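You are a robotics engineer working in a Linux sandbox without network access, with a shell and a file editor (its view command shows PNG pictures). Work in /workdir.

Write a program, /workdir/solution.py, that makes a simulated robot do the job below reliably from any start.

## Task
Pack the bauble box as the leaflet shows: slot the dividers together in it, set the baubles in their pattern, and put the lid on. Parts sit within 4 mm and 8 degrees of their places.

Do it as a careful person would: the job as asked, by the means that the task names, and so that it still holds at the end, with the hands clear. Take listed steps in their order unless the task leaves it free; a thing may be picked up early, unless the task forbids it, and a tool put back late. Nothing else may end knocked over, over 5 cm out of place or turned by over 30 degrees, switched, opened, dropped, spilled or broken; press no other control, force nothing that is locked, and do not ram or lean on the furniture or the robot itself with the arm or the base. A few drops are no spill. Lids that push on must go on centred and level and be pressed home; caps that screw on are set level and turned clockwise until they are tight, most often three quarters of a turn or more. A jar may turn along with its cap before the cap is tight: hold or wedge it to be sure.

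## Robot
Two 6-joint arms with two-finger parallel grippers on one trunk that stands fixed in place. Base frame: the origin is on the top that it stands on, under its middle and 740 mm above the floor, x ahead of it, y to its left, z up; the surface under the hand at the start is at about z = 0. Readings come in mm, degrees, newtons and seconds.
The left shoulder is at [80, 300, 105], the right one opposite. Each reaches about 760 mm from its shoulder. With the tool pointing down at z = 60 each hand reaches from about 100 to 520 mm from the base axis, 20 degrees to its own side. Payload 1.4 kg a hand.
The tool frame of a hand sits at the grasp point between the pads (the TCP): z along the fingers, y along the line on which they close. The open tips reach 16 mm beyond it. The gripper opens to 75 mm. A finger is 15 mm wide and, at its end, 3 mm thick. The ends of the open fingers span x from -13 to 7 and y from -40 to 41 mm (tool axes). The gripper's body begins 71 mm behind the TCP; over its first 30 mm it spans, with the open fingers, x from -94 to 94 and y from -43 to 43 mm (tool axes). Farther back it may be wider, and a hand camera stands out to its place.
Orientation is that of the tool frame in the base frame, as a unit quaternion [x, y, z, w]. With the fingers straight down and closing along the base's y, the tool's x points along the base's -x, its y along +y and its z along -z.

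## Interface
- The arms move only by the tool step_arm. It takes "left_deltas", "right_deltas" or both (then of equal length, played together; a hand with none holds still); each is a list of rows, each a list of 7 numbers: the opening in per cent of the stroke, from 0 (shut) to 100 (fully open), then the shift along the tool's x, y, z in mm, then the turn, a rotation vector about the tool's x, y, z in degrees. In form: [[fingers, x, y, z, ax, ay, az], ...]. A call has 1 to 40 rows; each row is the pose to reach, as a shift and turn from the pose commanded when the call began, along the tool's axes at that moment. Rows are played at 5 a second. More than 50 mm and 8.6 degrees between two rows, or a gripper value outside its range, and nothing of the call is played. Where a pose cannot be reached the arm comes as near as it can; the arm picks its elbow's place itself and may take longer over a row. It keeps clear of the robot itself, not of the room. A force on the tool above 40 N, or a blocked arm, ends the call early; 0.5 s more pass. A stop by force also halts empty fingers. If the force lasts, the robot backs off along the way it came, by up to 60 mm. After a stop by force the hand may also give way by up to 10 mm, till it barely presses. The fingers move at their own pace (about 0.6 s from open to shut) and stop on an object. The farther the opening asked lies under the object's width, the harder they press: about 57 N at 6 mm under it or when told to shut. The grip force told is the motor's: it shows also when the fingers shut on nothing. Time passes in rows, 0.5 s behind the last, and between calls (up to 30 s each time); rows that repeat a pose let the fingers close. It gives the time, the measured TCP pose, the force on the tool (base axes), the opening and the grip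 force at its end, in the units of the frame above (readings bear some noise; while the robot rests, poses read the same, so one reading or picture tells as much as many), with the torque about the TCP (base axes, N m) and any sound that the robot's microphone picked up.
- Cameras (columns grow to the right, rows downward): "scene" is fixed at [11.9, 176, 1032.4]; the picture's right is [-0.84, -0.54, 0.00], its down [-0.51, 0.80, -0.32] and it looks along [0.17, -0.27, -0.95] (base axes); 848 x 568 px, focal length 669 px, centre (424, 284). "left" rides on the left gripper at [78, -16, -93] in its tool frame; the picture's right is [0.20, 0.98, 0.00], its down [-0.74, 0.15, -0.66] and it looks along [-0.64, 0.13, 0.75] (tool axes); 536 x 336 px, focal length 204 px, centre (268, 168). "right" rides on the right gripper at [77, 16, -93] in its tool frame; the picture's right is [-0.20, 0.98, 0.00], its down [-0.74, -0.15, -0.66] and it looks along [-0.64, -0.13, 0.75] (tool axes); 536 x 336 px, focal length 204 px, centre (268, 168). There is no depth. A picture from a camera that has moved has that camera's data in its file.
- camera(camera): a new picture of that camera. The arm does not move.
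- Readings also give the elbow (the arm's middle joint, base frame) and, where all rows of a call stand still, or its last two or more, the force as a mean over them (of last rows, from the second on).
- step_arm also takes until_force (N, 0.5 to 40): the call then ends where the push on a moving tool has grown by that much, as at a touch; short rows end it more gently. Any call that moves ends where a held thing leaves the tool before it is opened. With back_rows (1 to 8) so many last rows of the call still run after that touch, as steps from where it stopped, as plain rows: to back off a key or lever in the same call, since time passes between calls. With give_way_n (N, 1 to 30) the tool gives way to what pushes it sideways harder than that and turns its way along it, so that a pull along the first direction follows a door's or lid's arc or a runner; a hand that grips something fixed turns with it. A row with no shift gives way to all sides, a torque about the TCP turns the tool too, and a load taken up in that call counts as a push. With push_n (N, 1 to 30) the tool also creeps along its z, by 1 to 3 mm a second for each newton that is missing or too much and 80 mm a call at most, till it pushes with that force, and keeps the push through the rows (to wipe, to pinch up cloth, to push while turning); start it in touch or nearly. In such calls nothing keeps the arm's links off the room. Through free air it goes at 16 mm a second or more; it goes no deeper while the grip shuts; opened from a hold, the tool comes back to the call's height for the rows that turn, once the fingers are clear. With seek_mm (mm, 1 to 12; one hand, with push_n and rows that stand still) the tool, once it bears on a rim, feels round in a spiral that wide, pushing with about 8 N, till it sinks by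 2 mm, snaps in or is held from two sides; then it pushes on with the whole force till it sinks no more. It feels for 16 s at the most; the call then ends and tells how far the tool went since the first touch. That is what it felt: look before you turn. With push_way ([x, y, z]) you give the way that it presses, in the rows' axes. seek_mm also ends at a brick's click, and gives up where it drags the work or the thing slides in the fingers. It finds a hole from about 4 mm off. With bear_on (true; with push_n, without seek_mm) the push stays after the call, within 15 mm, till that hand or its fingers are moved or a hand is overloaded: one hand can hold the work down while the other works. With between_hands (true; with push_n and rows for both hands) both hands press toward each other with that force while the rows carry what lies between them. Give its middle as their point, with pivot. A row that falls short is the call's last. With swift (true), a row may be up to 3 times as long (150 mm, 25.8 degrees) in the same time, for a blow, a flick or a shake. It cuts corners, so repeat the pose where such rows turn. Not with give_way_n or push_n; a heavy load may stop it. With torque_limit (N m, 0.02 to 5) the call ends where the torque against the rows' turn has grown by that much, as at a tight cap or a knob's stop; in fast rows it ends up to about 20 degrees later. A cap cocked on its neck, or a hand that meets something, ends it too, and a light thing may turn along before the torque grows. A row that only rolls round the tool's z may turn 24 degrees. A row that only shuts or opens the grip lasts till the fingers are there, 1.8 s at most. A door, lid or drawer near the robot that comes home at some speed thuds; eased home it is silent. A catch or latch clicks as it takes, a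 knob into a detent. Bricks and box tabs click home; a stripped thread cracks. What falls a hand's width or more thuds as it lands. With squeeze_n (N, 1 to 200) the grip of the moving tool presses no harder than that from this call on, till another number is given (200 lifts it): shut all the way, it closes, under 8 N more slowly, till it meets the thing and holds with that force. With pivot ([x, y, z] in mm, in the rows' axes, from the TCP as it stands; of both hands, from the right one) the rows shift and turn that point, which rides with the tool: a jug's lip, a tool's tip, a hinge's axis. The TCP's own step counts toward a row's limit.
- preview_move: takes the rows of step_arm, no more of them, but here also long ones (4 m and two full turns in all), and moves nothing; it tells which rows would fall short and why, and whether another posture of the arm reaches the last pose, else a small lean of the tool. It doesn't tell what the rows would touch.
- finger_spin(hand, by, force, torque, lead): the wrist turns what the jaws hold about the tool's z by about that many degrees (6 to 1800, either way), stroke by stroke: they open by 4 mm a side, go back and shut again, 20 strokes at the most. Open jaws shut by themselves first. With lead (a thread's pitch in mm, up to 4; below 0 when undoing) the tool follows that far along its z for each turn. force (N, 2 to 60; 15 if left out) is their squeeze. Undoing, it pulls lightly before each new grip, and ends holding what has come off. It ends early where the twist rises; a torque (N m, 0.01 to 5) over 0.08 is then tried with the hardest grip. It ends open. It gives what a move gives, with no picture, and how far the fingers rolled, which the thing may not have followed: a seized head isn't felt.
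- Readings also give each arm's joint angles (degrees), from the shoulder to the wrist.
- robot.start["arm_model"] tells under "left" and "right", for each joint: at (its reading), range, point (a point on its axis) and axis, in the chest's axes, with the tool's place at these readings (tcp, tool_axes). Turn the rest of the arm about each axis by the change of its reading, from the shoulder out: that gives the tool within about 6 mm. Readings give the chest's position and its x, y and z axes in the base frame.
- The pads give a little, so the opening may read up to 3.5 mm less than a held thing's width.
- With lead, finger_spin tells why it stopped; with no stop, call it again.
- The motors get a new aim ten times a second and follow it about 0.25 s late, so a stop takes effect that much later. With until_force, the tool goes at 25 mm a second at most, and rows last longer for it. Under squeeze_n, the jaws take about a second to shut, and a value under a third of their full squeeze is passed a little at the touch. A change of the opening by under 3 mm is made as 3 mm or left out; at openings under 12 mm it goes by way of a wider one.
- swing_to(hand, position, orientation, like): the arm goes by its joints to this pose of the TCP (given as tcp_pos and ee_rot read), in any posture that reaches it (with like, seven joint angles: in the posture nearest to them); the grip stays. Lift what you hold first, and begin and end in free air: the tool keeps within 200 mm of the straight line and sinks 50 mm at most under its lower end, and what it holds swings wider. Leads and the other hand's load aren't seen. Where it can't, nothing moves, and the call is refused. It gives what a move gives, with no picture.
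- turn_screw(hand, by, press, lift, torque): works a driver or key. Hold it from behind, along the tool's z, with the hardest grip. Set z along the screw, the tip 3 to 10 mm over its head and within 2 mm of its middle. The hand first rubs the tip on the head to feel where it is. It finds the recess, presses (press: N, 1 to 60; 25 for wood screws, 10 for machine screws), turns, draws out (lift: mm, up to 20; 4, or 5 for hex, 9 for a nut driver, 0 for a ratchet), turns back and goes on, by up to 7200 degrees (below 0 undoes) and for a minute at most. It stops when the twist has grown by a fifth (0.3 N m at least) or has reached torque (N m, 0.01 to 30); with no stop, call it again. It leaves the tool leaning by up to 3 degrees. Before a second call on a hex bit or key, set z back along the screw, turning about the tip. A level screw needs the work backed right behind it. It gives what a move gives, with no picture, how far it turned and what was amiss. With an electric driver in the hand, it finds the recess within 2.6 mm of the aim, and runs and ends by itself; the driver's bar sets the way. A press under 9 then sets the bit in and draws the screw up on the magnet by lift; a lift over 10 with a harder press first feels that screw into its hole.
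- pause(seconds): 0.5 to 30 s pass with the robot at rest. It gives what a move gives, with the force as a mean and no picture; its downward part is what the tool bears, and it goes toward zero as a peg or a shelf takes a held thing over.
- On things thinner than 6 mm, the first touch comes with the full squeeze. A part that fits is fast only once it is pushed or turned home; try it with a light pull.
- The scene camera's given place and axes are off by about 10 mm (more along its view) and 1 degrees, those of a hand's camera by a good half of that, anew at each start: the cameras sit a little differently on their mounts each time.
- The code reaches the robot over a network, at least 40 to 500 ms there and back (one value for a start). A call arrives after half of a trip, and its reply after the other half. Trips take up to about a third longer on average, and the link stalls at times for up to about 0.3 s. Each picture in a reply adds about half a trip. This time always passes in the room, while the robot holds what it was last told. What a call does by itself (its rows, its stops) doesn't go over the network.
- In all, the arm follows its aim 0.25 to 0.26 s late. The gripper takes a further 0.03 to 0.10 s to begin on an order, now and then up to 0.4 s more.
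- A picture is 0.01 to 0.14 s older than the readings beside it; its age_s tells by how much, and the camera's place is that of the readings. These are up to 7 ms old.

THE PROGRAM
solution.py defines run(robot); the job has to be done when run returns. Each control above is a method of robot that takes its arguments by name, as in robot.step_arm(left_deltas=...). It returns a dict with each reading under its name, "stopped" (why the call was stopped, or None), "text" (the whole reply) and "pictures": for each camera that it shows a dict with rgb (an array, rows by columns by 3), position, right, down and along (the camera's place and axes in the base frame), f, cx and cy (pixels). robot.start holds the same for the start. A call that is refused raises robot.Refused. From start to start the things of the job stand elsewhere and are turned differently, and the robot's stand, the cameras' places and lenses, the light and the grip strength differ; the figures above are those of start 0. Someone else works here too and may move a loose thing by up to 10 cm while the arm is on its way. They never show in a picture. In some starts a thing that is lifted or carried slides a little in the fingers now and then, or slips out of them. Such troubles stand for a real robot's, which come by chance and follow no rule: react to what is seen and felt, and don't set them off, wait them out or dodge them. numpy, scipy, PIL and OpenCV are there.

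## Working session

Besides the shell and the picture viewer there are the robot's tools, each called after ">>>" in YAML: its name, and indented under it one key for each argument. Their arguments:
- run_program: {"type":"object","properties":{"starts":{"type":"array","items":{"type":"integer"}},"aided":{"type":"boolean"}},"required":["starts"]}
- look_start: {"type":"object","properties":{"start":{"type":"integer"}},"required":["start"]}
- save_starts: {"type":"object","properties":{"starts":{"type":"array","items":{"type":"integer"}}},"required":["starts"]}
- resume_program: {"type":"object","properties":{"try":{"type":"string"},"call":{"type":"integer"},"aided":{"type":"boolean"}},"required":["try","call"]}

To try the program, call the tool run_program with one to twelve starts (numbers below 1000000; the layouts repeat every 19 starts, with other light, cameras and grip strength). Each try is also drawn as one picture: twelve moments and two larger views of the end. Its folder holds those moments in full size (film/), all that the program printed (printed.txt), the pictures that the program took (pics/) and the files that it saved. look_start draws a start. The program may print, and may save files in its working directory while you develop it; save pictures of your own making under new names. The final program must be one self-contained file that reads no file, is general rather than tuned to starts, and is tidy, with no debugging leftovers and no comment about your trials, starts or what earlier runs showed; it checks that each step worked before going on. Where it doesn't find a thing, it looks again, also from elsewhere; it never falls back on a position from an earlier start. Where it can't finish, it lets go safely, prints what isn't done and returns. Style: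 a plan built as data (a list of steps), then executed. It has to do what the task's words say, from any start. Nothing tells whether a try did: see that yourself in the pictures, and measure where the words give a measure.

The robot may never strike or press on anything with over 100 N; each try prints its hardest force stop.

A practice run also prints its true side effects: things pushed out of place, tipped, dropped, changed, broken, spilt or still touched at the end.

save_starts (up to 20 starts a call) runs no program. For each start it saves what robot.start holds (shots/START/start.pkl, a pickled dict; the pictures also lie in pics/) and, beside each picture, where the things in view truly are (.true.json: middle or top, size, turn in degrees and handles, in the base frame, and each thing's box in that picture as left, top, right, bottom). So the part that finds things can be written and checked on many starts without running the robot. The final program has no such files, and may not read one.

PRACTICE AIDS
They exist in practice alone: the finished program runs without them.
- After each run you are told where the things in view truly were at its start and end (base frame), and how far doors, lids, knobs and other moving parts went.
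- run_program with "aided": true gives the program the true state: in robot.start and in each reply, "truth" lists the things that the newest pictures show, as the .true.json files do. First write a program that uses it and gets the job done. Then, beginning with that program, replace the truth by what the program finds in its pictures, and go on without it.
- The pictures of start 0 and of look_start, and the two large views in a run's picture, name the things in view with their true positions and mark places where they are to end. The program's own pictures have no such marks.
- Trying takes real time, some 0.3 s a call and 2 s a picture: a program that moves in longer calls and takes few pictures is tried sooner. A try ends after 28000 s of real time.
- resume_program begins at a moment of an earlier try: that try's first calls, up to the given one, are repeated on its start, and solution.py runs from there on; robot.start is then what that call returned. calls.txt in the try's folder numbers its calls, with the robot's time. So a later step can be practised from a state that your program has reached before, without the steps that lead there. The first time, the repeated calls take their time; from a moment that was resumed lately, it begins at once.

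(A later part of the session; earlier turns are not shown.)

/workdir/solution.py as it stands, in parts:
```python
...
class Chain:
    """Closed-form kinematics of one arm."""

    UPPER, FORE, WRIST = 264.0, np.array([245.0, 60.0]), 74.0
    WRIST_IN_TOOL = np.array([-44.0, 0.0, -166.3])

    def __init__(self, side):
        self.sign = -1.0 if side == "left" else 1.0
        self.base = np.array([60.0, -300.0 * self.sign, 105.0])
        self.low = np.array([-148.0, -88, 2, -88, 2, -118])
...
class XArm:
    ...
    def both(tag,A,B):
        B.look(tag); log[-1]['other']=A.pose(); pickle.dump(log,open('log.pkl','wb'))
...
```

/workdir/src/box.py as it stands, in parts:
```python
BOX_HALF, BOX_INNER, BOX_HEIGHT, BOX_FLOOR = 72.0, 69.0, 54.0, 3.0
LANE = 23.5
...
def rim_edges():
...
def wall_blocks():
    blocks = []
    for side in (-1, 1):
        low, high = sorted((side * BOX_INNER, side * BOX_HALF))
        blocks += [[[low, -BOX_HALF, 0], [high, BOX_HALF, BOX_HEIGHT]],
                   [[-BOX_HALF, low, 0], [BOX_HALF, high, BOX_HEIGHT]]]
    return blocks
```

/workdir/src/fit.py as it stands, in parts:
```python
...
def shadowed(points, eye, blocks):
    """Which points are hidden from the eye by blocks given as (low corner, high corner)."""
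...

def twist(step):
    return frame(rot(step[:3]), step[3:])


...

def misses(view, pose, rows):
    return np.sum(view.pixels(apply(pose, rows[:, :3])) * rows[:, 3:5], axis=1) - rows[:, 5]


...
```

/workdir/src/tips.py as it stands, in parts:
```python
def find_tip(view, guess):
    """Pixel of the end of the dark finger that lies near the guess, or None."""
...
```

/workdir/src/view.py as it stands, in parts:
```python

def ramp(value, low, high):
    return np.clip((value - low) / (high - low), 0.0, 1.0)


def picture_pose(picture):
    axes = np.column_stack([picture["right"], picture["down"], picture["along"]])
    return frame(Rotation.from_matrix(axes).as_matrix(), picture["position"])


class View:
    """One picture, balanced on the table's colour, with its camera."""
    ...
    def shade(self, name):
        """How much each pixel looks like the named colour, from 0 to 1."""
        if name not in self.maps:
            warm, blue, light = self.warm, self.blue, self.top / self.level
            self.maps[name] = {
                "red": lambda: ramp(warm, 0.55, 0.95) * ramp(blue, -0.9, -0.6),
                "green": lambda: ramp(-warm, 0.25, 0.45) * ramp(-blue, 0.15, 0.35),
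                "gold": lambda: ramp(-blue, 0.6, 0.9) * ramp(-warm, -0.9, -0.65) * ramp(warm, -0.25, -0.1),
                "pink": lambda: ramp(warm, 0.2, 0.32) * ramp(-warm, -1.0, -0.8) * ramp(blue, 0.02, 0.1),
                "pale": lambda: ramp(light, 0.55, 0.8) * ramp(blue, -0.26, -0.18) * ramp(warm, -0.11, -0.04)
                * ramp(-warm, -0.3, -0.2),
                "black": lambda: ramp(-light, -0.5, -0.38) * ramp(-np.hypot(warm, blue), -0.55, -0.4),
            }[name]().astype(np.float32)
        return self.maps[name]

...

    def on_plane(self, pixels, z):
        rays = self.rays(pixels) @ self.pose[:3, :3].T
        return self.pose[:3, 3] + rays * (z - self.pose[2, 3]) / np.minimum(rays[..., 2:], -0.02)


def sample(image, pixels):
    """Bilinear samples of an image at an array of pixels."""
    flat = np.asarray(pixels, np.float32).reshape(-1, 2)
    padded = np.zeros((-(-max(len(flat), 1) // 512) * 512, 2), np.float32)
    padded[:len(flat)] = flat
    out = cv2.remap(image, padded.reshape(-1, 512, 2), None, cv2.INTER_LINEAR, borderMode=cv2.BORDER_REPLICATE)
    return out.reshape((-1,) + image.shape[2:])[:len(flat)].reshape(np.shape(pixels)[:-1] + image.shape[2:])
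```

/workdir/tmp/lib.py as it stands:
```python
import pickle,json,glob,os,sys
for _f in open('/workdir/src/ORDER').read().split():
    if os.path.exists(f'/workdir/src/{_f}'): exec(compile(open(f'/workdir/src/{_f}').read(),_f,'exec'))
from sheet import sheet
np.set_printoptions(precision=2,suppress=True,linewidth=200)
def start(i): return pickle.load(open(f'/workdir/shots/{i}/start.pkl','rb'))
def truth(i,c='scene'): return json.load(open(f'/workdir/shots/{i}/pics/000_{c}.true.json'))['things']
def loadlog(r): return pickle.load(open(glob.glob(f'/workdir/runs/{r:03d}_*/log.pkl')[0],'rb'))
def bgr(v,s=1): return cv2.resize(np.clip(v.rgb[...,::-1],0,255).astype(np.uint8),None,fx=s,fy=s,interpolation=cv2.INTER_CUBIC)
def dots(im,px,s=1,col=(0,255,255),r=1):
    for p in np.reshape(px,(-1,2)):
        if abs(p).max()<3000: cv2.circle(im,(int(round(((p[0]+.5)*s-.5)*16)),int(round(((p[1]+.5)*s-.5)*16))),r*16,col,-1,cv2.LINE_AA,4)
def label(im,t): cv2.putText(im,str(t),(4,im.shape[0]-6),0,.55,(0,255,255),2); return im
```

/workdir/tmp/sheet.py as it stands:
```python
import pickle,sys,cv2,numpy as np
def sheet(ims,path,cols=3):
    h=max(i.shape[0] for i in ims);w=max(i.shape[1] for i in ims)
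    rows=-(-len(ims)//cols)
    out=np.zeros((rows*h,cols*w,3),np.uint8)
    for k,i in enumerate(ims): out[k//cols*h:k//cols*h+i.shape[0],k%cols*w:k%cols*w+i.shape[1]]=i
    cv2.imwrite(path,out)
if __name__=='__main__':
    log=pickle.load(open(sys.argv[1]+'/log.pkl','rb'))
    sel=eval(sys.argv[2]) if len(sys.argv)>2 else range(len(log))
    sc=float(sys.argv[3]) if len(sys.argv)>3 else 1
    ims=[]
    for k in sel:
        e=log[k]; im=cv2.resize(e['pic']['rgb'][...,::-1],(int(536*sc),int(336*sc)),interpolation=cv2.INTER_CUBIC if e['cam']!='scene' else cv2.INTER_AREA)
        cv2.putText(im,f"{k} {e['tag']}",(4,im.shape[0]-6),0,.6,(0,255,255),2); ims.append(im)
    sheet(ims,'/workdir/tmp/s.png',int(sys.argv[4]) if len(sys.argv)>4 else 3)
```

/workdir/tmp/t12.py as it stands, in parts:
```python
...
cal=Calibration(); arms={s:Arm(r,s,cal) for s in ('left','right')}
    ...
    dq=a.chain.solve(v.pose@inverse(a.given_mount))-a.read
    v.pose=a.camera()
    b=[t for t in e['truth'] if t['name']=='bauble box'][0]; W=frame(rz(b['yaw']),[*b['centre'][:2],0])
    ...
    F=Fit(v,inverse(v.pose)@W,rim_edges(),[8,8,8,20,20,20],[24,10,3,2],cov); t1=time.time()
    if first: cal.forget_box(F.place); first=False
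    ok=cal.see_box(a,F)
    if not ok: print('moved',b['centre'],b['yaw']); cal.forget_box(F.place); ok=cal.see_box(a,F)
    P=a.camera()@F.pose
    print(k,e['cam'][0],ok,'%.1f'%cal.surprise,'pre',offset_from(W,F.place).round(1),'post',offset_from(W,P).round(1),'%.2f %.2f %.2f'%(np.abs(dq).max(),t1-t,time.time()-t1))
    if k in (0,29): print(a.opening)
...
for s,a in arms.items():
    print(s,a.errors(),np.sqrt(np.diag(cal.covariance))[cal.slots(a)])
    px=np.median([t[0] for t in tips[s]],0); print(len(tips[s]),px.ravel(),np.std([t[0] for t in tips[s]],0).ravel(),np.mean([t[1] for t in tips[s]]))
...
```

```bash
cd /workdir; cat > src/kin.py <<'E'
import itertools

import cv2
import numpy as np
from scipy.spatial.transform import Rotation


# Geometry. Lengths are in mm and angles in degrees; poses are 4 x 4 matrices, or stacks of them.

UP = np.array([0.0, 0.0, 1.0])
DOWN = np.diag([-1.0, 1.0, -1.0])


def rot(vec):
    return cv2.Rodrigues(np.radians(np.asarray(vec, float)))[0]


def rotvec(matrix):
    sine = np.array([matrix[2, 1] - matrix[1, 2], matrix[0, 2] - matrix[2, 0], matrix[1, 0] - matrix[0, 1]]) / 2
    size, cosine = np.linalg.norm(sine), (np.trace(matrix) - 1) / 2
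    if cosine < -0.9:
        return np.degrees(Rotation.from_matrix(matrix).as_rotvec())
    return sine * np.degrees(np.arctan2(size, cosine)) / max(size, 1e-12)


def about(axis, angle):
    angle = np.radians(angle)
    a, b = (axis + 1) % 3, (axis + 2) % 3
    out = np.zeros(np.shape(angle) + (3, 3))
    out[..., axis, axis] = 1.0
    out[..., a, a] = out[..., b, b] = np.cos(angle)
    out[..., b, a] = np.sin(angle)
    out[..., a, b] = -out[..., b, a]
    return out


def rx(angle):
    return about(0, angle)


def ry(angle):
    return about(1, angle)


def rz(angle):
    return about(2, angle)


def frame(turn=None, place=(0, 0, 0)):
    turn = np.eye(3) if turn is None else turn
    out = np.zeros(np.broadcast_shapes(np.shape(turn)[:-2], np.shape(place)[:-1]) + (4, 4))
    out[..., :3, :3], out[..., :3, 3], out[..., 3, 3] = turn, place, 1.0
    return out


def inverse(pose):
    turn = np.swapaxes(pose[..., :3, :3], -1, -2)
    return frame(turn, -(turn @ pose[..., :3, 3:])[..., 0])


def apply(pose, points):
    points = np.asarray(points, float)
    shift = pose[..., :3, 3] if points.ndim == 1 else pose[..., None, :3, 3]
    return points @ np.swapaxes(pose[..., :3, :3], -1, -2) + shift


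def moved(pose, shift):
    return frame(pose[..., :3, :3], pose[..., :3, 3] + shift)


def twist(step):
    return frame(rot(step[:3]), step[3:])


def offset_from(prior, pose):
    change = inverse(prior) @ pose
    return np.r_[rotvec(change[:3, :3]), change[:3, 3]]


def unit(vec):
    return np.asarray(vec, float) / np.maximum(np.linalg.norm(vec, axis=-1, keepdims=True), 1e-12)


def wrap(angle, period=360.0):
    return (angle + period / 2) % period - period / 2


def bearing_of(vec):
    return np.degrees(np.arctan2(vec[1], vec[0]))


def yaw_of(pose):
    return bearing_of(pose[:3, 0])


def angle_between(a, b):
    return np.degrees(np.arccos(np.clip(np.sum(unit(a) * unit(b), axis=-1), -1.0, 1.0)))


def flat_pose(x, y, z, yaw):
    return frame(rz(yaw), [x, y, z])


def grid(*choices):
    """Every combination of the choices, as one array for each."""
    return np.array(list(itertools.product(*choices)), float).T


def hand_turn(heading, pitch=0.0, lean=0.0):
    """Tool axes: the camera stands out along the heading; pitch swings the fingertips that way."""
    return rz(heading) @ rx(lean) @ ry(-pitch) @ DOWN


class Chain:
    """Closed-form kinematics of one arm."""

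    UPPER, FORE, WRIST = 264.0, np.array([245.0, 0.0, 60.0]), 74.0
    WRIST_IN_TOOL = np.array([-44.0, 0.0, -166.3])
    LOW = np.array([-148.0, -88.0, 28.0, -88.0, 2.0, -118.0])
    HIGH = np.array([173.0, 118.0, 175.0, 88.0, 178.0, 118.0])

    def __init__(self, side):
        self.sign = -1.0 if side == "left" else 1.0
        self.base = np.array([60.0, -300.0 * self.sign, 105.0])

    def solve(self, pose):
        """Joint angles for a tool pose; beyond reach the elbow comes out of its range."""
        x, y, z = np.moveaxis(apply(pose, self.WRIST_IN_TOOL) - self.base, -1, 0)
        bearing = np.degrees(np.arctan2(y, x))
        m = rz(-bearing) @ pose[..., :3, :3] @ DOWN
        pitch = np.arctan2(m[..., 0, 2], m[..., 2, 2])
        lean = -np.degrees(np.arcsin(np.clip(m[..., 1, 2], -1, 1)))
        roll = np.degrees(np.arctan2(m[..., 1, 0], m[..., 1, 1]))
        out, up = np.hypot(x, y) - 20.0 + self.WRIST * np.sin(pitch), z + self.WRIST * np.cos(pitch)
        span, fore = np.maximum(np.hypot(out, up), 1.0), np.linalg.norm(self.FORE)
        at_shoulder = np.arccos(np.clip((self.UPPER ** 2 + span ** 2 - fore ** 2) / (2 * self.UPPER * span), -1, 1))
        at_elbow = np.arccos(np.clip((self.UPPER ** 2 + fore ** 2 - span ** 2) / (2 * self.UPPER * fore), -1, 1))
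        q2 = np.degrees(np.arctan2(out, up) - at_shoulder)
        q3 = 180.0 - np.degrees(at_elbow - np.arctan2(self.FORE[2], self.FORE[0]))
        return np.stack([self.sign * bearing, q2, q3, np.degrees(pitch) + 180.0 - q2 - q3,
                         90.0 - self.sign * lean, -self.sign * roll], axis=-1)

    def links(self, q):
        """Places of shoulder, elbow and wrist hinge, and the tool pose."""
        q1, q2, q3, q4, q5, q6 = np.moveaxis(np.asarray(q, float), -1, 0)
        turn = rz(self.sign * q1)
        shoulder = self.base + 20.0 * turn[..., 0]
        elbow = shoulder + self.UPPER * (turn @ ry(q2))[..., 2]
        hinge = elbow + turn @ ry(q2 + q3 - 90) @ self.FORE
        turn = turn @ ry(q2 + q3 + q4 - 180)
        axes = turn @ rx(-self.sign * (q5 - 90)) @ rz(-self.sign * q6) @ DOWN
        return shoulder, elbow, hinge, frame(axes, hinge - self.WRIST * turn[..., 2] - axes @ self.WRIST_IN_TOOL)

    def tool(self, q):
        return self.links(q)[3]
E
python3 - <<'E'
s=open('/workdir/src/fit.py').read()
a=s.index('def twist'); b=s.index('def misses')
s=s[:a]+s[b:]
open('/workdir/src/fit.py','w').write(s)
E
cat > src/calib.py <<'E'


FINGER_END = np.array([5.0, 1.5, 16.0])


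class Calibration:
    """Least squares for both arms' joint offsets, camera mounts and play, from fingertips and views of the box."""

    ARM_SPREAD = np.r_[[1.2, 1.5, 1.5, 2.0, 2.0, 2.0], [0.6] * 3, [6.0] * 3, 0.08]

    def __init__(self):
        self.values, self.prior = np.zeros(26), np.zeros(26)
        self.spread = np.tile(self.ARM_SPREAD, 2)
        self.sightings, self.cost = [], 0.0

    @staticmethod
    def slots(arm):
        return np.arange(13) + (0 if arm.side == "left" else 13)

    def add(self, slots, misses_of, gate):
        """Takes in a sighting, given as a function from values to scaled misses, if it goes with the others."""
        sightings, values = self.sightings + [(slots, misses_of)], self.values.copy()
        for _ in range(4):
            total, pull = np.diag(self.spread ** -2.0), (values - self.prior) / self.spread ** 2
            cost = (values - self.prior) @ pull
            for where, function in sightings:
                miss = function(values[where] + np.vstack([np.zeros(len(where)), 0.01 * np.eye(len(where))]))
                slope = (miss[1:] - miss[0]) / 0.01
                total[np.ix_(where, where)] += slope @ slope.T
                pull[where] += slope @ miss[0]
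                cost += miss[0] @ miss[0]
            step = np.linalg.solve(total, pull)
            values, cost = values - step, cost - step @ pull
            if np.abs(step).max() < 0.3:
                break
        if cost - self.cost > gate:
            return False
        self.sightings, self.values, self.cost = sightings, values, cost
        return True

    def see_tips(self, arm, view):
        """Learns the camera's mount from the fingertips in a picture; true if it took both."""
        ends = (FINGER_END + [0, arm.opening / 2, 0]) * [[1, -1, 1], [1, 1, 1]]
        pixels = [find_tip(view, guess) for guess in view.pixels(apply(inverse(arm.mount()), ends))]
        if any(pixel is None for pixel in pixels):
            return False
        centre, f = view.centre, view.f

        def misses_of(values):
            seen = apply(inverse(arm.mount(values)), ends)
            return (centre + f * seen[..., :2] / seen[..., 2:] - pixels).reshape(-1, 4) / 0.4

        return self.add(self.slots(arm), misses_of, 30.0)

    def see_box(self, arm, fit):
        """Learns from a view of the box. A view that doesn't go with the last ones counts as a moved box."""
        back, turn = inverse(fit.pose), fit.pose[:3, :3].T
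        carry = np.block([[turn, np.zeros((3, 3))], [np.radians(np.cross(back[:3, 3], turn.T).T), turn]])
        noise = fit.covariance + carry @ np.diag([0.17] * 3 + [0.5] * 3) ** 2 @ carry.T
        scale, read, slack, yaw = np.linalg.inv(np.linalg.cholesky(noise)), arm.read, arm.slack, yaw_of(fit.place)

        def misses_of(values):
            camera = arm.chain.tool(read + arm.offsets(slack, values)) @ arm.mount(values)
            box = frame(rz(yaw + wrap(values[:, 15] - yaw, 90.0)), np.c_[values[:, 13:15], np.zeros(len(values))])
            change = back @ inverse(camera) @ box
            turns = np.degrees(change[:, [2, 0, 1], [1, 2, 0]] - change[:, [1, 2, 0], [2, 0, 1]]) / 2
            return np.c_[turns, change[:, :3, 3]] @ scale.T

        count = len(self.values)
        if count > 26 and self.add(np.r_[self.slots(arm), count - 3:count], misses_of, 30.0):
            return True
        self.values, self.prior = (np.r_[old, fit.place[:2, 3], yaw] for old in (self.values, self.prior))
        self.spread = np.r_[self.spread, 200.0, 200.0, 40.0]
        if not self.add(np.r_[self.slots(arm), count:count + 3], misses_of, 20.0):
            self.values, self.prior, self.spread = self.values[:count], self.prior[:count], self.spread[:count]
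        return False
E
cat > src/solids.py <<'E'


class Solids:
    """Blocks with rounded edges, each a pose, half sizes and a radius, to keep clear of."""

    def __init__(self, items):
        poses, halves, radii = zip(*items)
        self.back, self.halves, self.radii = inverse(np.array(poses)), np.array(halves, float), np.array(radii, float)

    def gaps(self, points):
        """Distance from each point to the nearest solid."""
        flat = np.reshape(points, (-1, 3)).astype(np.float32)
        least = np.full(len(flat), np.inf, np.float32)
        low, high = flat.min(axis=0), flat.max(axis=0)
        for back, half, radius in zip(self.back, self.halves, self.radii):
            middle = np.maximum(np.abs(apply(back, (low + high) / 2)) - half, 0.0)
            if np.linalg.norm(middle) - radius > np.linalg.norm(high - low) / 2 + 110.0:
                continue
            x, y, z = np.abs(np.float32(back[:3, :3]) @ flat.T + np.float32(back[:3, 3:])) - np.float32(half)[:, None]
            outside = np.sqrt(np.maximum(x, 0) ** 2 + np.maximum(y, 0) ** 2 + np.maximum(z, 0) ** 2)
            least = np.minimum(least, outside + np.minimum(np.maximum(np.maximum(x, y), z), 0) - np.float32(radius))
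        return least.reshape(np.shape(points)[:-1])


def ball(centre, radius):
    return frame(None, centre), (0, 0, 0), radius


def rod(a, b, radius):
    a, b = np.asarray(a, float), np.asarray(b, float)
    way = unit(b - a)
    return frame(rot(unit(np.cross(UP, way)) * angle_between(UP, way)), (a + b) / 2), (0, 0, np.linalg.norm(b - a) / 2), radius


def block(pose, half, height):
    """A block that stands on the origin of its pose."""
    return pose @ frame(None, [0, 0, height / 2]), (half[0], half[1], height / 2), 0.0


def hand_balls(opening):
    """Balls (x, y, z, radius) in the tool frame that cover the hand: its body, then its fingers."""
    body = [[x, y, -80, 16] for x in (-80, -42, -5) for y in (-50, -17, 17, 50)]
    body += [[-44, 0, -118, 36], [-44, 0, -166, 44], [85, -12, -117, 24], [85, 12, -117, 24], [42, 0, -125, 16]]
    plate = [[1, 12, 3], [5, 1, 3], [-11, 3, 3], [4, -14, 5], [-22, -12, 5], [0, -32, 8], [-37, -28, 8],
             [-2, -52, 12], [-35, -50, 12], [-66, -50, 12]]
    fingers = [[x, side * (opening / 2 + radius - 1), z, radius] for x, z, radius in plate for side in (-1, 1)]
    return np.array(body, float), np.array(fingers, float)
E
cat > src/arm.py <<'E'


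class Failure(Exception):
    """A step didn't work out; it may be tried again."""


class Arm:
    """One arm, moved in true joint angles: the calibration and the joints' friction are allowed for."""

    PLAY = 0.17
    JOINT_PACE = np.array([7.0, 7.0, 8.0, 8.0, 8.0, 8.0])

    def __init__(self, robot, side, calibration):
        self.robot, self.side, self.calibration, self.chain = robot, side, calibration, Chain(side)
        self.friction, self.sag = np.array([0.25, 0.75, 0.65, 0.3, 0.4, 0.3]), np.zeros(6)
        self.slack, self.read, self.load = 0.0, None, np.zeros((0, 4))
        self.take(robot.start)
        self.aim, self.grip = self.chain.tool(self.read), self.opening
        self.given_mount = inverse(self.aim) @ picture_pose(robot.start["pictures"][side])

    def take(self, reply):
        """Keeps the readings of a reply."""
        read = np.delete(reply[f"{self.side}_joint angles"], 2).astype(float)
        finer = self.chain.solve(frame(self.chain.tool(read)[:3, :3], reply[f"{self.side}_tcp_pos"]))
        read = finer if np.abs(finer - read).max() < 0.3 else read
        if self.read is not None:
            self.slack = self.slack_after(self.slack, read[0] - self.read[0])
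        self.read, self.opening = read, float(reply[f"{self.side}_opening"])
        self.force, self.stopped = np.array(reply[f"{self.side}_force"], float), reply.get("stopped")

    def slack_after(self, slack, turn):
        return float(np.clip(slack - turn / self.PLAY, -1.0, 1.0))

    def errors(self, values=None):
        return self.calibration.values[self.calibration.slots(self)] if values is None else values

    def offsets(self, slack, values=None):
        values = self.errors(values)
        return values[..., :6] + (self.PLAY + values[..., 12:13]) * slack * np.eye(6)[0]

    def mount(self, values=None):
        values = self.errors(values)
        turn = rx(values[..., 6]) @ ry(values[..., 7]) @ rz(values[..., 8])
        return frame(self.given_mount[:3, :3] @ turn, self.given_mount[:3, 3] + values[..., 9:12])

    @property
    def joints(self):
        return self.read + self.offsets(self.slack)

    @property
    def pose(self):
        return self.chain.tool(self.joints)

    def margin(self, q):
        """How far true joint angles keep from the ends of their ranges."""
        read = q - self.offsets(0.0)
        return np.minimum(read - Chain.LOW, Chain.HIGH - read).min(axis=-1)

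    def clearance(self, q, solids, opening=None, fingers=True):
        """Least gap of hand, load and forearm to the solids and to the arm's own upper part."""
        shoulder, elbow, hinge, tool = self.chain.links(q)
        body, tips = hand_balls(self.grip if opening is None else opening)
        balls = np.vstack([body, tips, self.load]) if fingers else body
        points = apply(tool, balls[:, :3])
        way = (elbow - shoulder)[..., None, :] / Chain.UPPER
        along = np.clip(np.sum((points - shoulder[..., None, :]) * way, axis=-1, keepdims=True), 0, Chain.UPPER)
        own = np.linalg.norm(points - shoulder[..., None, :] - along * way, axis=-1) - 42.0
        forearm = solids.gaps(np.stack([hinge, (hinge + elbow) / 2, elbow], axis=-2)) - 45.0
        return np.minimum((np.minimum(solids.gaps(points), own) - balls[:, 3]).min(axis=-1), forearm.min(axis=-1))

    def solids(self):
        shoulder, elbow, hinge, tool = self.chain.links(self.joints)
        return [rod(shoulder, elbow, 45), rod(elbow, hinge, 50), rod(hinge, apply(tool, [-44, 0, -110]), 50),
                (tool @ frame(None, [3, 0, -60]), (90, 60, 65), 10.0)]

    def swing(self, q):
        """Goes to joint angles by the robot's own means, which also fixes the commanded pose."""
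        read = q - self.offsets(0.0)
        self.aim = self.chain.tool(read)
        self.take(self.robot.swing_to(
            hand=self.side, position=self.aim[:3, 3].tolist(), like=np.insert(read, 2, 0.0).tolist(),
            orientation=Rotation.from_matrix(self.aim[:3, :3]).as_quat().tolist()))

    def send(self, aims, **options):
        """Plays motor angles, a row each; false if the robot stopped."""
        poses, last = [], self.chain.solve(self.aim)
        for aim in aims:
            for count in itertools.count(1):
                part = self.chain.tool(np.linspace(last, aim, count + 1))
                steps = np.abs([np.linalg.norm(offset_from(a, b).reshape(2, 3), axis=1) for a, b in zip(part, part[1:])])
                if (steps < [8.5, 49.0]).all():
                    break
            poses, last = poses + list(part[1:]), aim
        while poses:
            steps = np.array([offset_from(self.aim, pose) for pose in poses[:40]])
            count = int(np.argmax(np.r_[np.linalg.norm(steps[:, :3], axis=1) > 165.0, True]))
            rows = np.c_[np.full(count, self.grip / 0.75), steps[:count, 3:], steps[:count, :3]]
            self.take(self.robot.step_arm(**{f"{self.side}_deltas": rows.tolist()}, **options))
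            if self.stopped:
                self.aim = self.chain.tool(self.read)
                return False
            self.aim, poses = poses[count - 1], poses[count:]
        return True

    def follow(self, path, free=True, **options):
        """Follows true joint angles, a row each. In free air it learns how far the joints trail."""
        aims, last, slack, way = [], self.joints, self.slack, np.zeros(6)
        start = last
        for q in path:
            way, slack = np.clip(way + (q - last) / 0.12, -1, 1), self.slack_after(slack, q[0] - last[0])
            aims.append(q - self.offsets(slack) + self.sag + self.friction * way)
            last = q
        done = self.send(aims, **options)
        if done and free:
            short = np.clip(last - self.joints, -0.5, 0.5) * (np.abs(last - start) > 1.0) * (np.abs(way) == 1.0)
            self.friction = np.clip(self.friction + 0.12 * short * way, 0.1, 1.6)
            self.sag = np.clip(self.sag + 0.12 * short, -1.0, 1.0)
        return done

    def line(self, *poses, pace=12.0, free=True, **options):
        """Moves the tool in straight lines through the poses, at about so many mm a row."""
        path, last = [], self.pose
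        for number, pose in enumerate(poses, 1):
            turn, shift = rotvec(last[:3, :3].T @ pose[:3, :3]), pose[:3, 3] - last[:3, 3]
            count = int(np.ceil(max(np.linalg.norm(shift), 2.5 * np.linalg.norm(turn), 0.1) / pace))
            for share in shares(count, number == len(poses)):
                path.append(self.chain.solve(frame(last[:3, :3] @ rot(turn * share), last[:3, 3] + shift * share)))
            last = pose
        if self.margin(np.array(path)).min() < -1.0:
            raise Failure("a straight move is out of reach")
        return self.follow(path, free, **options)

    def settle(self, pose, across=0.9, height=1.3, tries=3):
        """Corrects the tool's place until it is near enough to the pose."""
        for _ in range(tries):
            miss = pose[:3, 3] - self.pose[:3, 3]
            if np.hypot(miss[0], miss[1]) < across and abs(miss[2]) < height:
                return True
            self.follow([self.chain.solve(pose)], False)
        return False

    def route(self, goal, solids, room=18.0):
        """A way through the joints to the goal, bowed up or back as far as the solids ask for."""
        start = self.joints
        share = np.linspace(0, 1, 25)[:, None]
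        near = np.minimum(self.clearance(np.array([start, goal]), solids), room)
        wanted = np.minimum(np.minimum(near[0] + 150 * share, near[1] + 150 * (1 - share)), room)[:, 0] - 2.0
        bow = np.sin(np.pi / 2 * np.clip(np.minimum(share, 1 - share) / 0.3, 0, 1))
        best = None
        for lift, back in ((0, 0), (5, 0), (10, 4), (16, 6), (12, 14), (24, 10), (30, 26), (42, 24)):
            path = start + (goal - start) * (share ** 2 * (3 - 2 * share) if lift else share)
            path = path + bow * [0, -lift, back, 0, 0, 0]
            path[1:-1] = np.clip(path[1:-1], Chain.LOW + self.offsets(0.0) + 1, Chain.HIGH + self.offsets(0.0) - 1)
            spare = (self.clearance(path, solids) - wanted).min()
            if best is None or spare > best[0]:
                best = spare, path
            if spare >= 0:
                break
        if best[0] < -12.0:
            raise Failure("no clear way for the arm")
        return best[1]

    def go(self, goal, solids, **options):
        """Moves through free air to a tool pose or to joint angles."""
        path = self.route(self.chain.solve(goal) if goal.ndim == 2 else goal, solids)
        tools = self.chain.tool(path)
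        steps = np.array([np.linalg.norm(offset_from(a, b).reshape(2, 3), axis=1) for a, b in zip(tools, tools[1:])])
        cost = np.maximum((steps / [7.8, 42.0]).max(axis=1), (np.abs(np.diff(path, axis=0)) / self.JOINT_PACE).max(axis=1))
        run = np.r_[0.0, np.cumsum(cost + 1e-6)]
        stops = run[-1] * shares(int(np.ceil(run[-1])), True)
        if not self.follow(np.column_stack([np.interp(stops, run, joint) for joint in path.T]), **options):
            raise Failure(f"the {self.side} arm stopped: {self.stopped}")
        if np.abs(path[-1] - self.joints).max() > 2.0:
            self.swing(path[-1])

    def set_grip(self, opening, rows=1, **options):
        """Opens or shuts the fingers while the arm keeps its place."""
        self.grip = opening
        return self.send([self.read + self.sag] * rows, **options)

    def look(self, balance=None):
        view = View(self.robot.camera(camera=self.side)["pictures"][self.side], balance)
        view.pose, view.tool = self.pose @ self.mount(), self.pose
        return view


def shares(count, ease):
    """Parts of a way for so many rows; eased, one more row slows down at the end."""
    if not ease:
        return np.arange(1, count + 1) / count
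    return np.r_[np.arange(1, count) / count, 1.0 - 0.25 / count, 1.0]
E
echo "kin.py view.py fit.py box.py tips.py calib.py solids.py arm.py" > src/ORDER
python3 - <<'E'
s=open('/workdir/tmp/t12.py').read()
s=s.replace("v.pose=a.camera()","v.pose=a.pose@a.mount()").replace("P=a.camera()@F.pose","P=a.pose@a.mount()@F.pose")
s=s.replace("    if first: cal.forget_box(F.place); first=False\n","    c0=cal.cost\n").replace("    if not ok: print('moved',b['centre'],b['yaw']); cal.forget_box(F.place); ok=cal.see_box(a,F)\n","").replace("cal.surprise","(cal.cost-c0)").replace(",np.sqrt(np.diag(cal.covariance))[cal.slots(a)]","")
open('/workdir/tmp/t12.py','w').write(s)
E
python3 tmp/t12.py 2>&1 | cut -c1-170 | awk 'NR%2==1 || NR>48'
```

```text
0 l False 0.5 pre [ -1.4   0.8   1.6 -11.5 -17.8  -0. ] post [-0.   0.   1.5 -6.5 -8.8 -0. ] 0.37 0.09 0.01
1 l True 3.2 pre [ 0.1  0.2  1.3 -6.7 -7.2 -0.7] post [ 0.1  0.1  1.4 -6.  -7.5 -0.3] 0.20 0.12 0.02
3 l True 0.6 pre [-0.   0.   1.3  1.6  4.6  0. ] post [-0.  -0.   1.3  1.6  4.4  0. ] 0.20 0.11 0.01
5 l True 1.8 pre [ 0.  -0.3  1.1  2.2  5.   0.1] post [ 0.1 -0.2  0.8  1.4  4.4  0.1] 0.19 0.13 0.01
7 l True 2.7 pre [ 0.2 -0.1  0.2 -0.6  4.5 -0.4] post [ 0.2 -0.1  0.3 -1.1  3.4 -0.4] 0.20 0.05 0.01
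9 l True 1.5 pre [ 0.3  0.   0.4 -2.7  1.   0.2] post [ 0.3  0.1  0.4 -2.5  1.   0.2] 0.09 0.06 0.00
11 l True 2.8 pre [ 0.  -0.3  0.4 -1.8  1.8 -0.4] post [ 0.  -0.3  0.4 -2.2  1.3 -0.4] 0.15 0.12 0.02
13 l True 1.0 pre [-0.2  0.   0.5 -2.6  0.5 -0. ] post [-0.2  0.   0.4 -2.5  0.6 -0. ] 0.20 0.09 0.01
15 l True 1.6 pre [-0.3 -0.1  0.3 -1.7  1.5  0.4] post [-0.3 -0.1  0.2 -1.5  1.7  0.4] 0.27 0.18 0.01
17 l True 3.7 pre [-0.1  0.4  0.1 -1.8  2.6  0.3] post [-0.1  0.4 -0.  -1.4  2.8  0.2] 0.18 0.18 0.01
19 l True 6.0 pre [ 0.4 -0.1 -0.2  0.7  5.1 -0.1] post [ 0.4 -0.1 -0.3  0.9  5.3 -0.1] 0.20 0.10 0.03
21 l True 3.1 pre [ 0.4  0.1 -0.5 -0.1  5.2 -0.3] post [ 0.4  0.1 -0.6 -0.2  5.  -0.3] 0.06 0.12 0.01
23 l False 0.4 pre [ 0.1 -0.1 -0.  -0.7  4.6 -0.4] post [ 0.1 -0.1 -0.  -0.7  4.7 -0.4] 0.23 0.05 0.06
25 l True 1.4 pre [ 0.1  0.2  0.2 -1.2  4.7  0.4] post [ 0.1  0.1  0.2 -1.3  4.5  0.4] 0.16 0.12 0.02
29 r True 3.3 pre [-0.8 -4.   1.  17.5  9.2 -0.8] post [-0.  -0.  -0.2 -2.3  6.2 -0.1] 0.20 0.09 0.02
30 r True 1.7 pre [ 0.1 -0.2  0.  -2.2  7.4 -0.4] post [ 0.  -0.1 -0.2 -2.5  6.8 -0.2] 0.36 0.08 0.07
32 r True 3.4 pre [ 0.6 -0.4 -0.3 -2.6  8.4  0.7] post [ 0.5 -0.5 -0.2 -3.1  7.9  0.5] 0.27 0.06 0.05
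34 r True 7.6 pre [ 0.2 -0.1 -0.3 -1.2  7.2  0.6] post [ 0.1 -0.  -0.2 -1.8  7.2  0.4] 0.56 0.06 0.03
36 r True 5.4 pre [-0.1 -0.2 -0.5 -2.1  8.2  0.3] post [-0.1 -0.2 -0.7 -3.3  8.8  0.3] 0.36 0.07 0.02
38 r True 1.3 pre [ 0.1 -0.  -1.  -5.6 10.9 -0. ] post [ 0.1 -0.  -1.  -5.6 10.6 -0. ] 0.19 0.05 0.01
40 r True 2.5 pre [ 0.1  0.4 -1.2 -5.9 10.5  0.3] post [ 0.1  0.4 -1.2 -5.5 10.   0.2] 0.14 0.05 0.03
42 r True 6.1 pre [ 0.2  0.1 -0.5 -5.7 10.1  0.2] post [ 0.2  0.1 -0.5 -5.3  9.1  0.1] 0.26 0.05 0.03
44 r True 3.6 pre [-0.1 -0.3 -0.8 -5.9  8.8 -1.3] post [-0.  -0.3 -0.8 -5.1  8.8 -1.1] 0.15 0.04 0.03
46 r True 7.2 pre [ 0.1 -1.  -0.6 -0.5  7.8 -3.6] post [ 0.1 -1.  -0.4 -0.6  7.  -3.7] 0.25 0.04 0.05
48 r True 2.0 pre [-0.1  0.2 -0.8 -5.5  7.9  0.5] post [-0.1  0.2 -0.8 -5.4  8.1  0.4] 0.31 0.04 0.02
49 r True 3.4 pre [ 0.  -0.6 -0.6 -4.6  8.6 -0.1] post [ 0.  -0.5 -0.6 -4.7  8.5 -0.1] 0.21 0.04 0.02
left [ 1.03  0.4   0.52  0.18 -0.02 -1.46  0.3  -0.17 -0.12 12.38  3.58 -7.77 -0.04]
18 [259.75 152.   259.75 152.  ] [9.94 4.24 9.94 4.24] 0.0
[-19355.19   2700.18  26528.43] [-0.01 -0.    0.01  0.  ]
right [-0.78 -0.27  2.2   1.84  0.77  1.1   0.09 -0.28 -0.16 -3.04  1.24 -5.21 -0.04]
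4 [234.44 144.12 295.38 133.75] [0.06 0.12 0.05 0.11] 36.0
[ 6.08  0.25 10.37] [ 0.02  0.11 -0.02 -0.11]
```

```bash
cd /workdir; python3 - <<'E'
s=open('/workdir/src/view.py').read()
s=s.replace('''                "black": lambda''','''                "plain": lambda: ramp(light, 0.25, 0.4) * ramp(blue, -0.24, -0.17) * ramp(warm, -0.09, -0.03)
                * ramp(-warm, -0.3, -0.2),
                "black": lambda''')
s=s.replace('''    def on_plane(''','''    def project(self, points):
        """Pixels of points given in the base frame."""
        return self.pixels(apply(inverse(self.pose), points))

    def covered(self):
        """Where the hand hides the view."""
        if "covered" not in self.maps:
            count, labels = cv2.connectedComponents((self.shade("black") > 0.5).astype(np.uint8))
            rooted = np.isin(labels, labels[-3:, 150:-150]) & (labels > 0) & (np.arange(self.height) > 105)[:, None]
            self.maps["covered"] = cv2.dilate(rooted.astype(np.float32), np.ones((5, 5), np.uint8))
        return self.maps["covered"]

    def from_above(self, image, z):
        """An image laid out on the level plane at height z, on the cells of MAP, and where it is in sight."""
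        seen = apply(inverse(self.pose), np.concatenate([MAP, np.full(MAP.shape[:2] + (1,), z)], axis=2))
        pixels = self.pixels(seen)
        steep = self.pose[2, 3] - z > 0.42 * np.linalg.norm(seen, axis=2)
        sight = (seen[..., 2] > 20) & steep & self.inside(pixels) & (sample(self.covered(), pixels) < 0.5)
        return sample(image, pixels) * sight, sight.astype(np.float32)

    def on_plane(''')
s=s.replace('''def ramp(''','''CELL = 3.0
MAP = np.stack(np.meshgrid(np.arange(-30.0, 650.0, CELL), np.arange(-650.0, 750.0, CELL), indexing="ij"), axis=2)


def ramp(''')
open('/workdir/src/view.py','w').write(s)
E
cat >> src/box.py <<'E'


def find_squares(view, image, z, half, band, count=3):
    """Likely poses of a level square whose border is bright in the image, best first."""
    laid, sight = view.from_above(image, z)
    laid, sight = (cv2.resize(part, None, fx=0.5, fy=0.5, interpolation=cv2.INTER_AREA) for part in (laid, sight))
    reach = int((half + band) * 0.72 / CELL) + 1
    spots = 2 * CELL * np.stack(np.meshgrid(*[np.arange(-reach, reach + 1)] * 2, indexing="ij"), axis=2)
    yaws, scores = np.arange(0.0, 90.0, 7.5), []
    for yaw in yaws:
        beyond = np.abs(spots @ rz(yaw)[:2, :2]).max(axis=2) - half
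        means = []
        for ring in (np.abs(beyond + band / 2 + 1) < band / 2, np.abs(beyond - band / 2 - 3) < band / 2):
            ring = ring.astype(np.float32) / ring.sum()
            means.append([cv2.filter2D(part, -1, ring, borderType=cv2.BORDER_CONSTANT) for part in (laid, sight)])
        (inner, inner_sight), (outer, outer_sight) = means
        scores.append((inner / (inner_sight + 0.02) - outer / (outer_sight + 0.02))
                      * np.sqrt(np.maximum(np.minimum(inner_sight, outer_sight), 0.0)))
    scores, found = np.array(scores), []
    for _ in range(count):
        turn, row, column = np.unravel_index(np.argmax(scores), scores.shape)
        if scores[turn, row, column] < 0.15:
            break
        found.append(flat_pose(*(MAP[0, 0] + CELL * (2 * np.array([row, column]) + 0.5)), z, yaws[turn]))
        scores[:, max(row - 5, 0):row + 6, max(column - 5, 0):column + 6] = 0.0
    return found


def fit_box(view, guess, rough, reaches=(14, 6, 3, 2), covered=None):
    """The box near a guess, or None. A rough view's own pose is not yet calibrated."""
    spread = [6, 6, 10, 30, 30, 20] if rough else [0.4, 0.4, 10, 30, 30, 1.2]
    covered = view.covered() if covered is None else covered
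    fit = Fit(view, inverse(view.pose) @ guess, rim_edges(), spread, reaches, covered)
    sides = fit.hits.reshape(4, 2).sum(axis=1) >= 10
    if fit.support < 0.45 or fit.hits.sum() < 70 or sides.sum() < (3 if rough else 2):
        return None
    if not (sides[0] or sides[2]) or not (sides[1] or sides[3]):
        return None
    level = angle_between(fit.place[:3, 2], UP) < (12 if rough else 2.5)
    return fit if level and abs(fit.place[2, 3]) < (45 if rough else 6) else None


def find_box(view, rough=False, covered=None):
    """Searches the whole picture for the box."""
    inside = np.minimum(view.shade("plain") + 0.6 * (view.shade("red") + view.shade("green") + view.shade("gold")), 1)
    fits = []
    for rise in (0, -22, 22) if rough else (0,):
        for square in find_squares(view, inside, BOX_HEIGHT + rise, BOX_HALF, 14.0):
            fits.append(fit_box(view, moved(square, -BOX_HEIGHT * UP), rough, (18, 8, 3, 2), covered))
            if fits[-1] is not None and fits[-1].support > 0.7:
                return fits[-1]
    return max((fit for fit in fits if fit is not None), key=lambda fit: fit.hits.sum(), default=None)


def lane_redness(view, place):
    """How red the guides look, if they run across the x of this pose of the box; and how many were in sight."""
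    x, lane, side, z = grid((-66.5, 66.5), (-LANE, LANE), (-3.5, 3.5), np.arange(10.0, 40.0, 4.0))
    points = np.c_[x, lane + side, z]
    pixels = view.project(apply(place, points))
    eye = apply(inverse(place), view.pose[:3, 3])
    sight = view.inside(pixels) & (sample(view.covered(), pixels) < 0.5) & ~shadowed(points, eye, wall_blocks())
    return sample(view.shade("red"), pixels)[sight].sum(), sight.sum()
E
cat > tmp/t13.py <<'E'
from lib import *
import time
bad=[]
def test(v,T,tag):
    b=[t for t in T if t['name']=='bauble box']
    t=time.time(); F=find_box(v,True); dt=time.time()-t
    if F is None: print(tag,'none',b and b[0].get('box'),'%.2f'%dt); im=bgr(v); b and bad.append(label(im,tag)); return
    if not b: print(tag,'FALSE'); im=bgr(v); dots(im,v.pixels(apply(F.pose,F.rows[F.good,:3]))); bad.append(label(im,tag)); return
    W=flat_pose(*b[0]['centre'][:2],0,b[0]['yaw']); q=round((yaw_of(F.place)-b[0]['yaw'])/90)*90
    P=F.place@frame(rz(-q)); e=offset_from(W,P)
    F2=v.pose; r0=lane_redness(v,P); r1=lane_redness(v,P@frame(rz(90)))
    flag=np.abs(e[3:]).max()>40
    if flag or F.support<.7 or r0[0]<r1[0]+5: print(tag,'sup %.2f'%F.support,F.hits,e.round(0),'%.2f'%dt,r0,r1)
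    if flag: im=bgr(v); dots(im,v.pixels(apply(F.pose,F.rows[F.good,:3]))); bad.append(label(im,tag))
for r,ks in ((5,list(range(0,50,2))+[50,55,58,59,64,68]),(4,range(3,16)),(6,range(6,20))):
    L=loadlog(r)
    for k in ks:
        if L[k]['cam']!='scene': test(View(L[k]['pic']),L[k]['truth'],f'{r}.{k}')
sheet(bad[:20],'tmp/s.png',4)
E
python3 tmp/t13.py
```

```text
5.28 none None 0.91
5.46 sup 0.50 [17  9  0  0 16  0 18 10] [  -9.   -4.   14.  125. -305.   20.] 0.73 (np.float32(0.0), np.int64(29)) (np.float32(0.0), np.int64(32))
5.59 none None 0.84
5.64 none None 0.73
5.68 sup 1.00 [ 6  6  0  0 16 17 41 41] [-1. -2.  1.  3.  6.  4.] 0.20 (np.float32(2.00717), np.int64(6)) (np.float32(0.0), np.int64(0))
4.5 none None 0.91
4.8 none None 0.80
4.9 none None 0.78
4.10 none None 0.77
4.11 none None 0.87
4.13 none None 0.95
4.14 sup 0.94 [20 20  0  0  7  8 55 54] [ 1.  3. -0. -5. 10.  9.] 0.34 (np.float32(7.9767585), np.int64(8)) (np.float32(4.5827017), np.int64(32))
6.6 none None 1.10
6.7 none None 0.97
6.8 sup 0.46 [16  1  0  1 10  8 40  2] [  -1.    1.   25. -283.   58.    1.] 0.87 (np.float32(0.0), np.int64(32)) (np.float32(0.0), np.int64(0))
6.11 none None 1.16
6.13 none None 1.04
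6.14 sup 0.51 [ 0 40 39 31 29  1  0  0] [  -2.   -2.   28.   96. -147.   32.] 1.11 (np.float32(1.8170469), np.int64(56)) (np.float32(4.2151966), np.int64(19))
6.16 none None 1.11
6.17 none None 0.88
6.19 sup 0.51 [21 31  0  0 30 31 20  4] [-2.  1. -2. 44. -9.  3.] 0.92 (np.float32(15.593901), np.int64(32)) (np.float32(0.0), np.int64(48))
```

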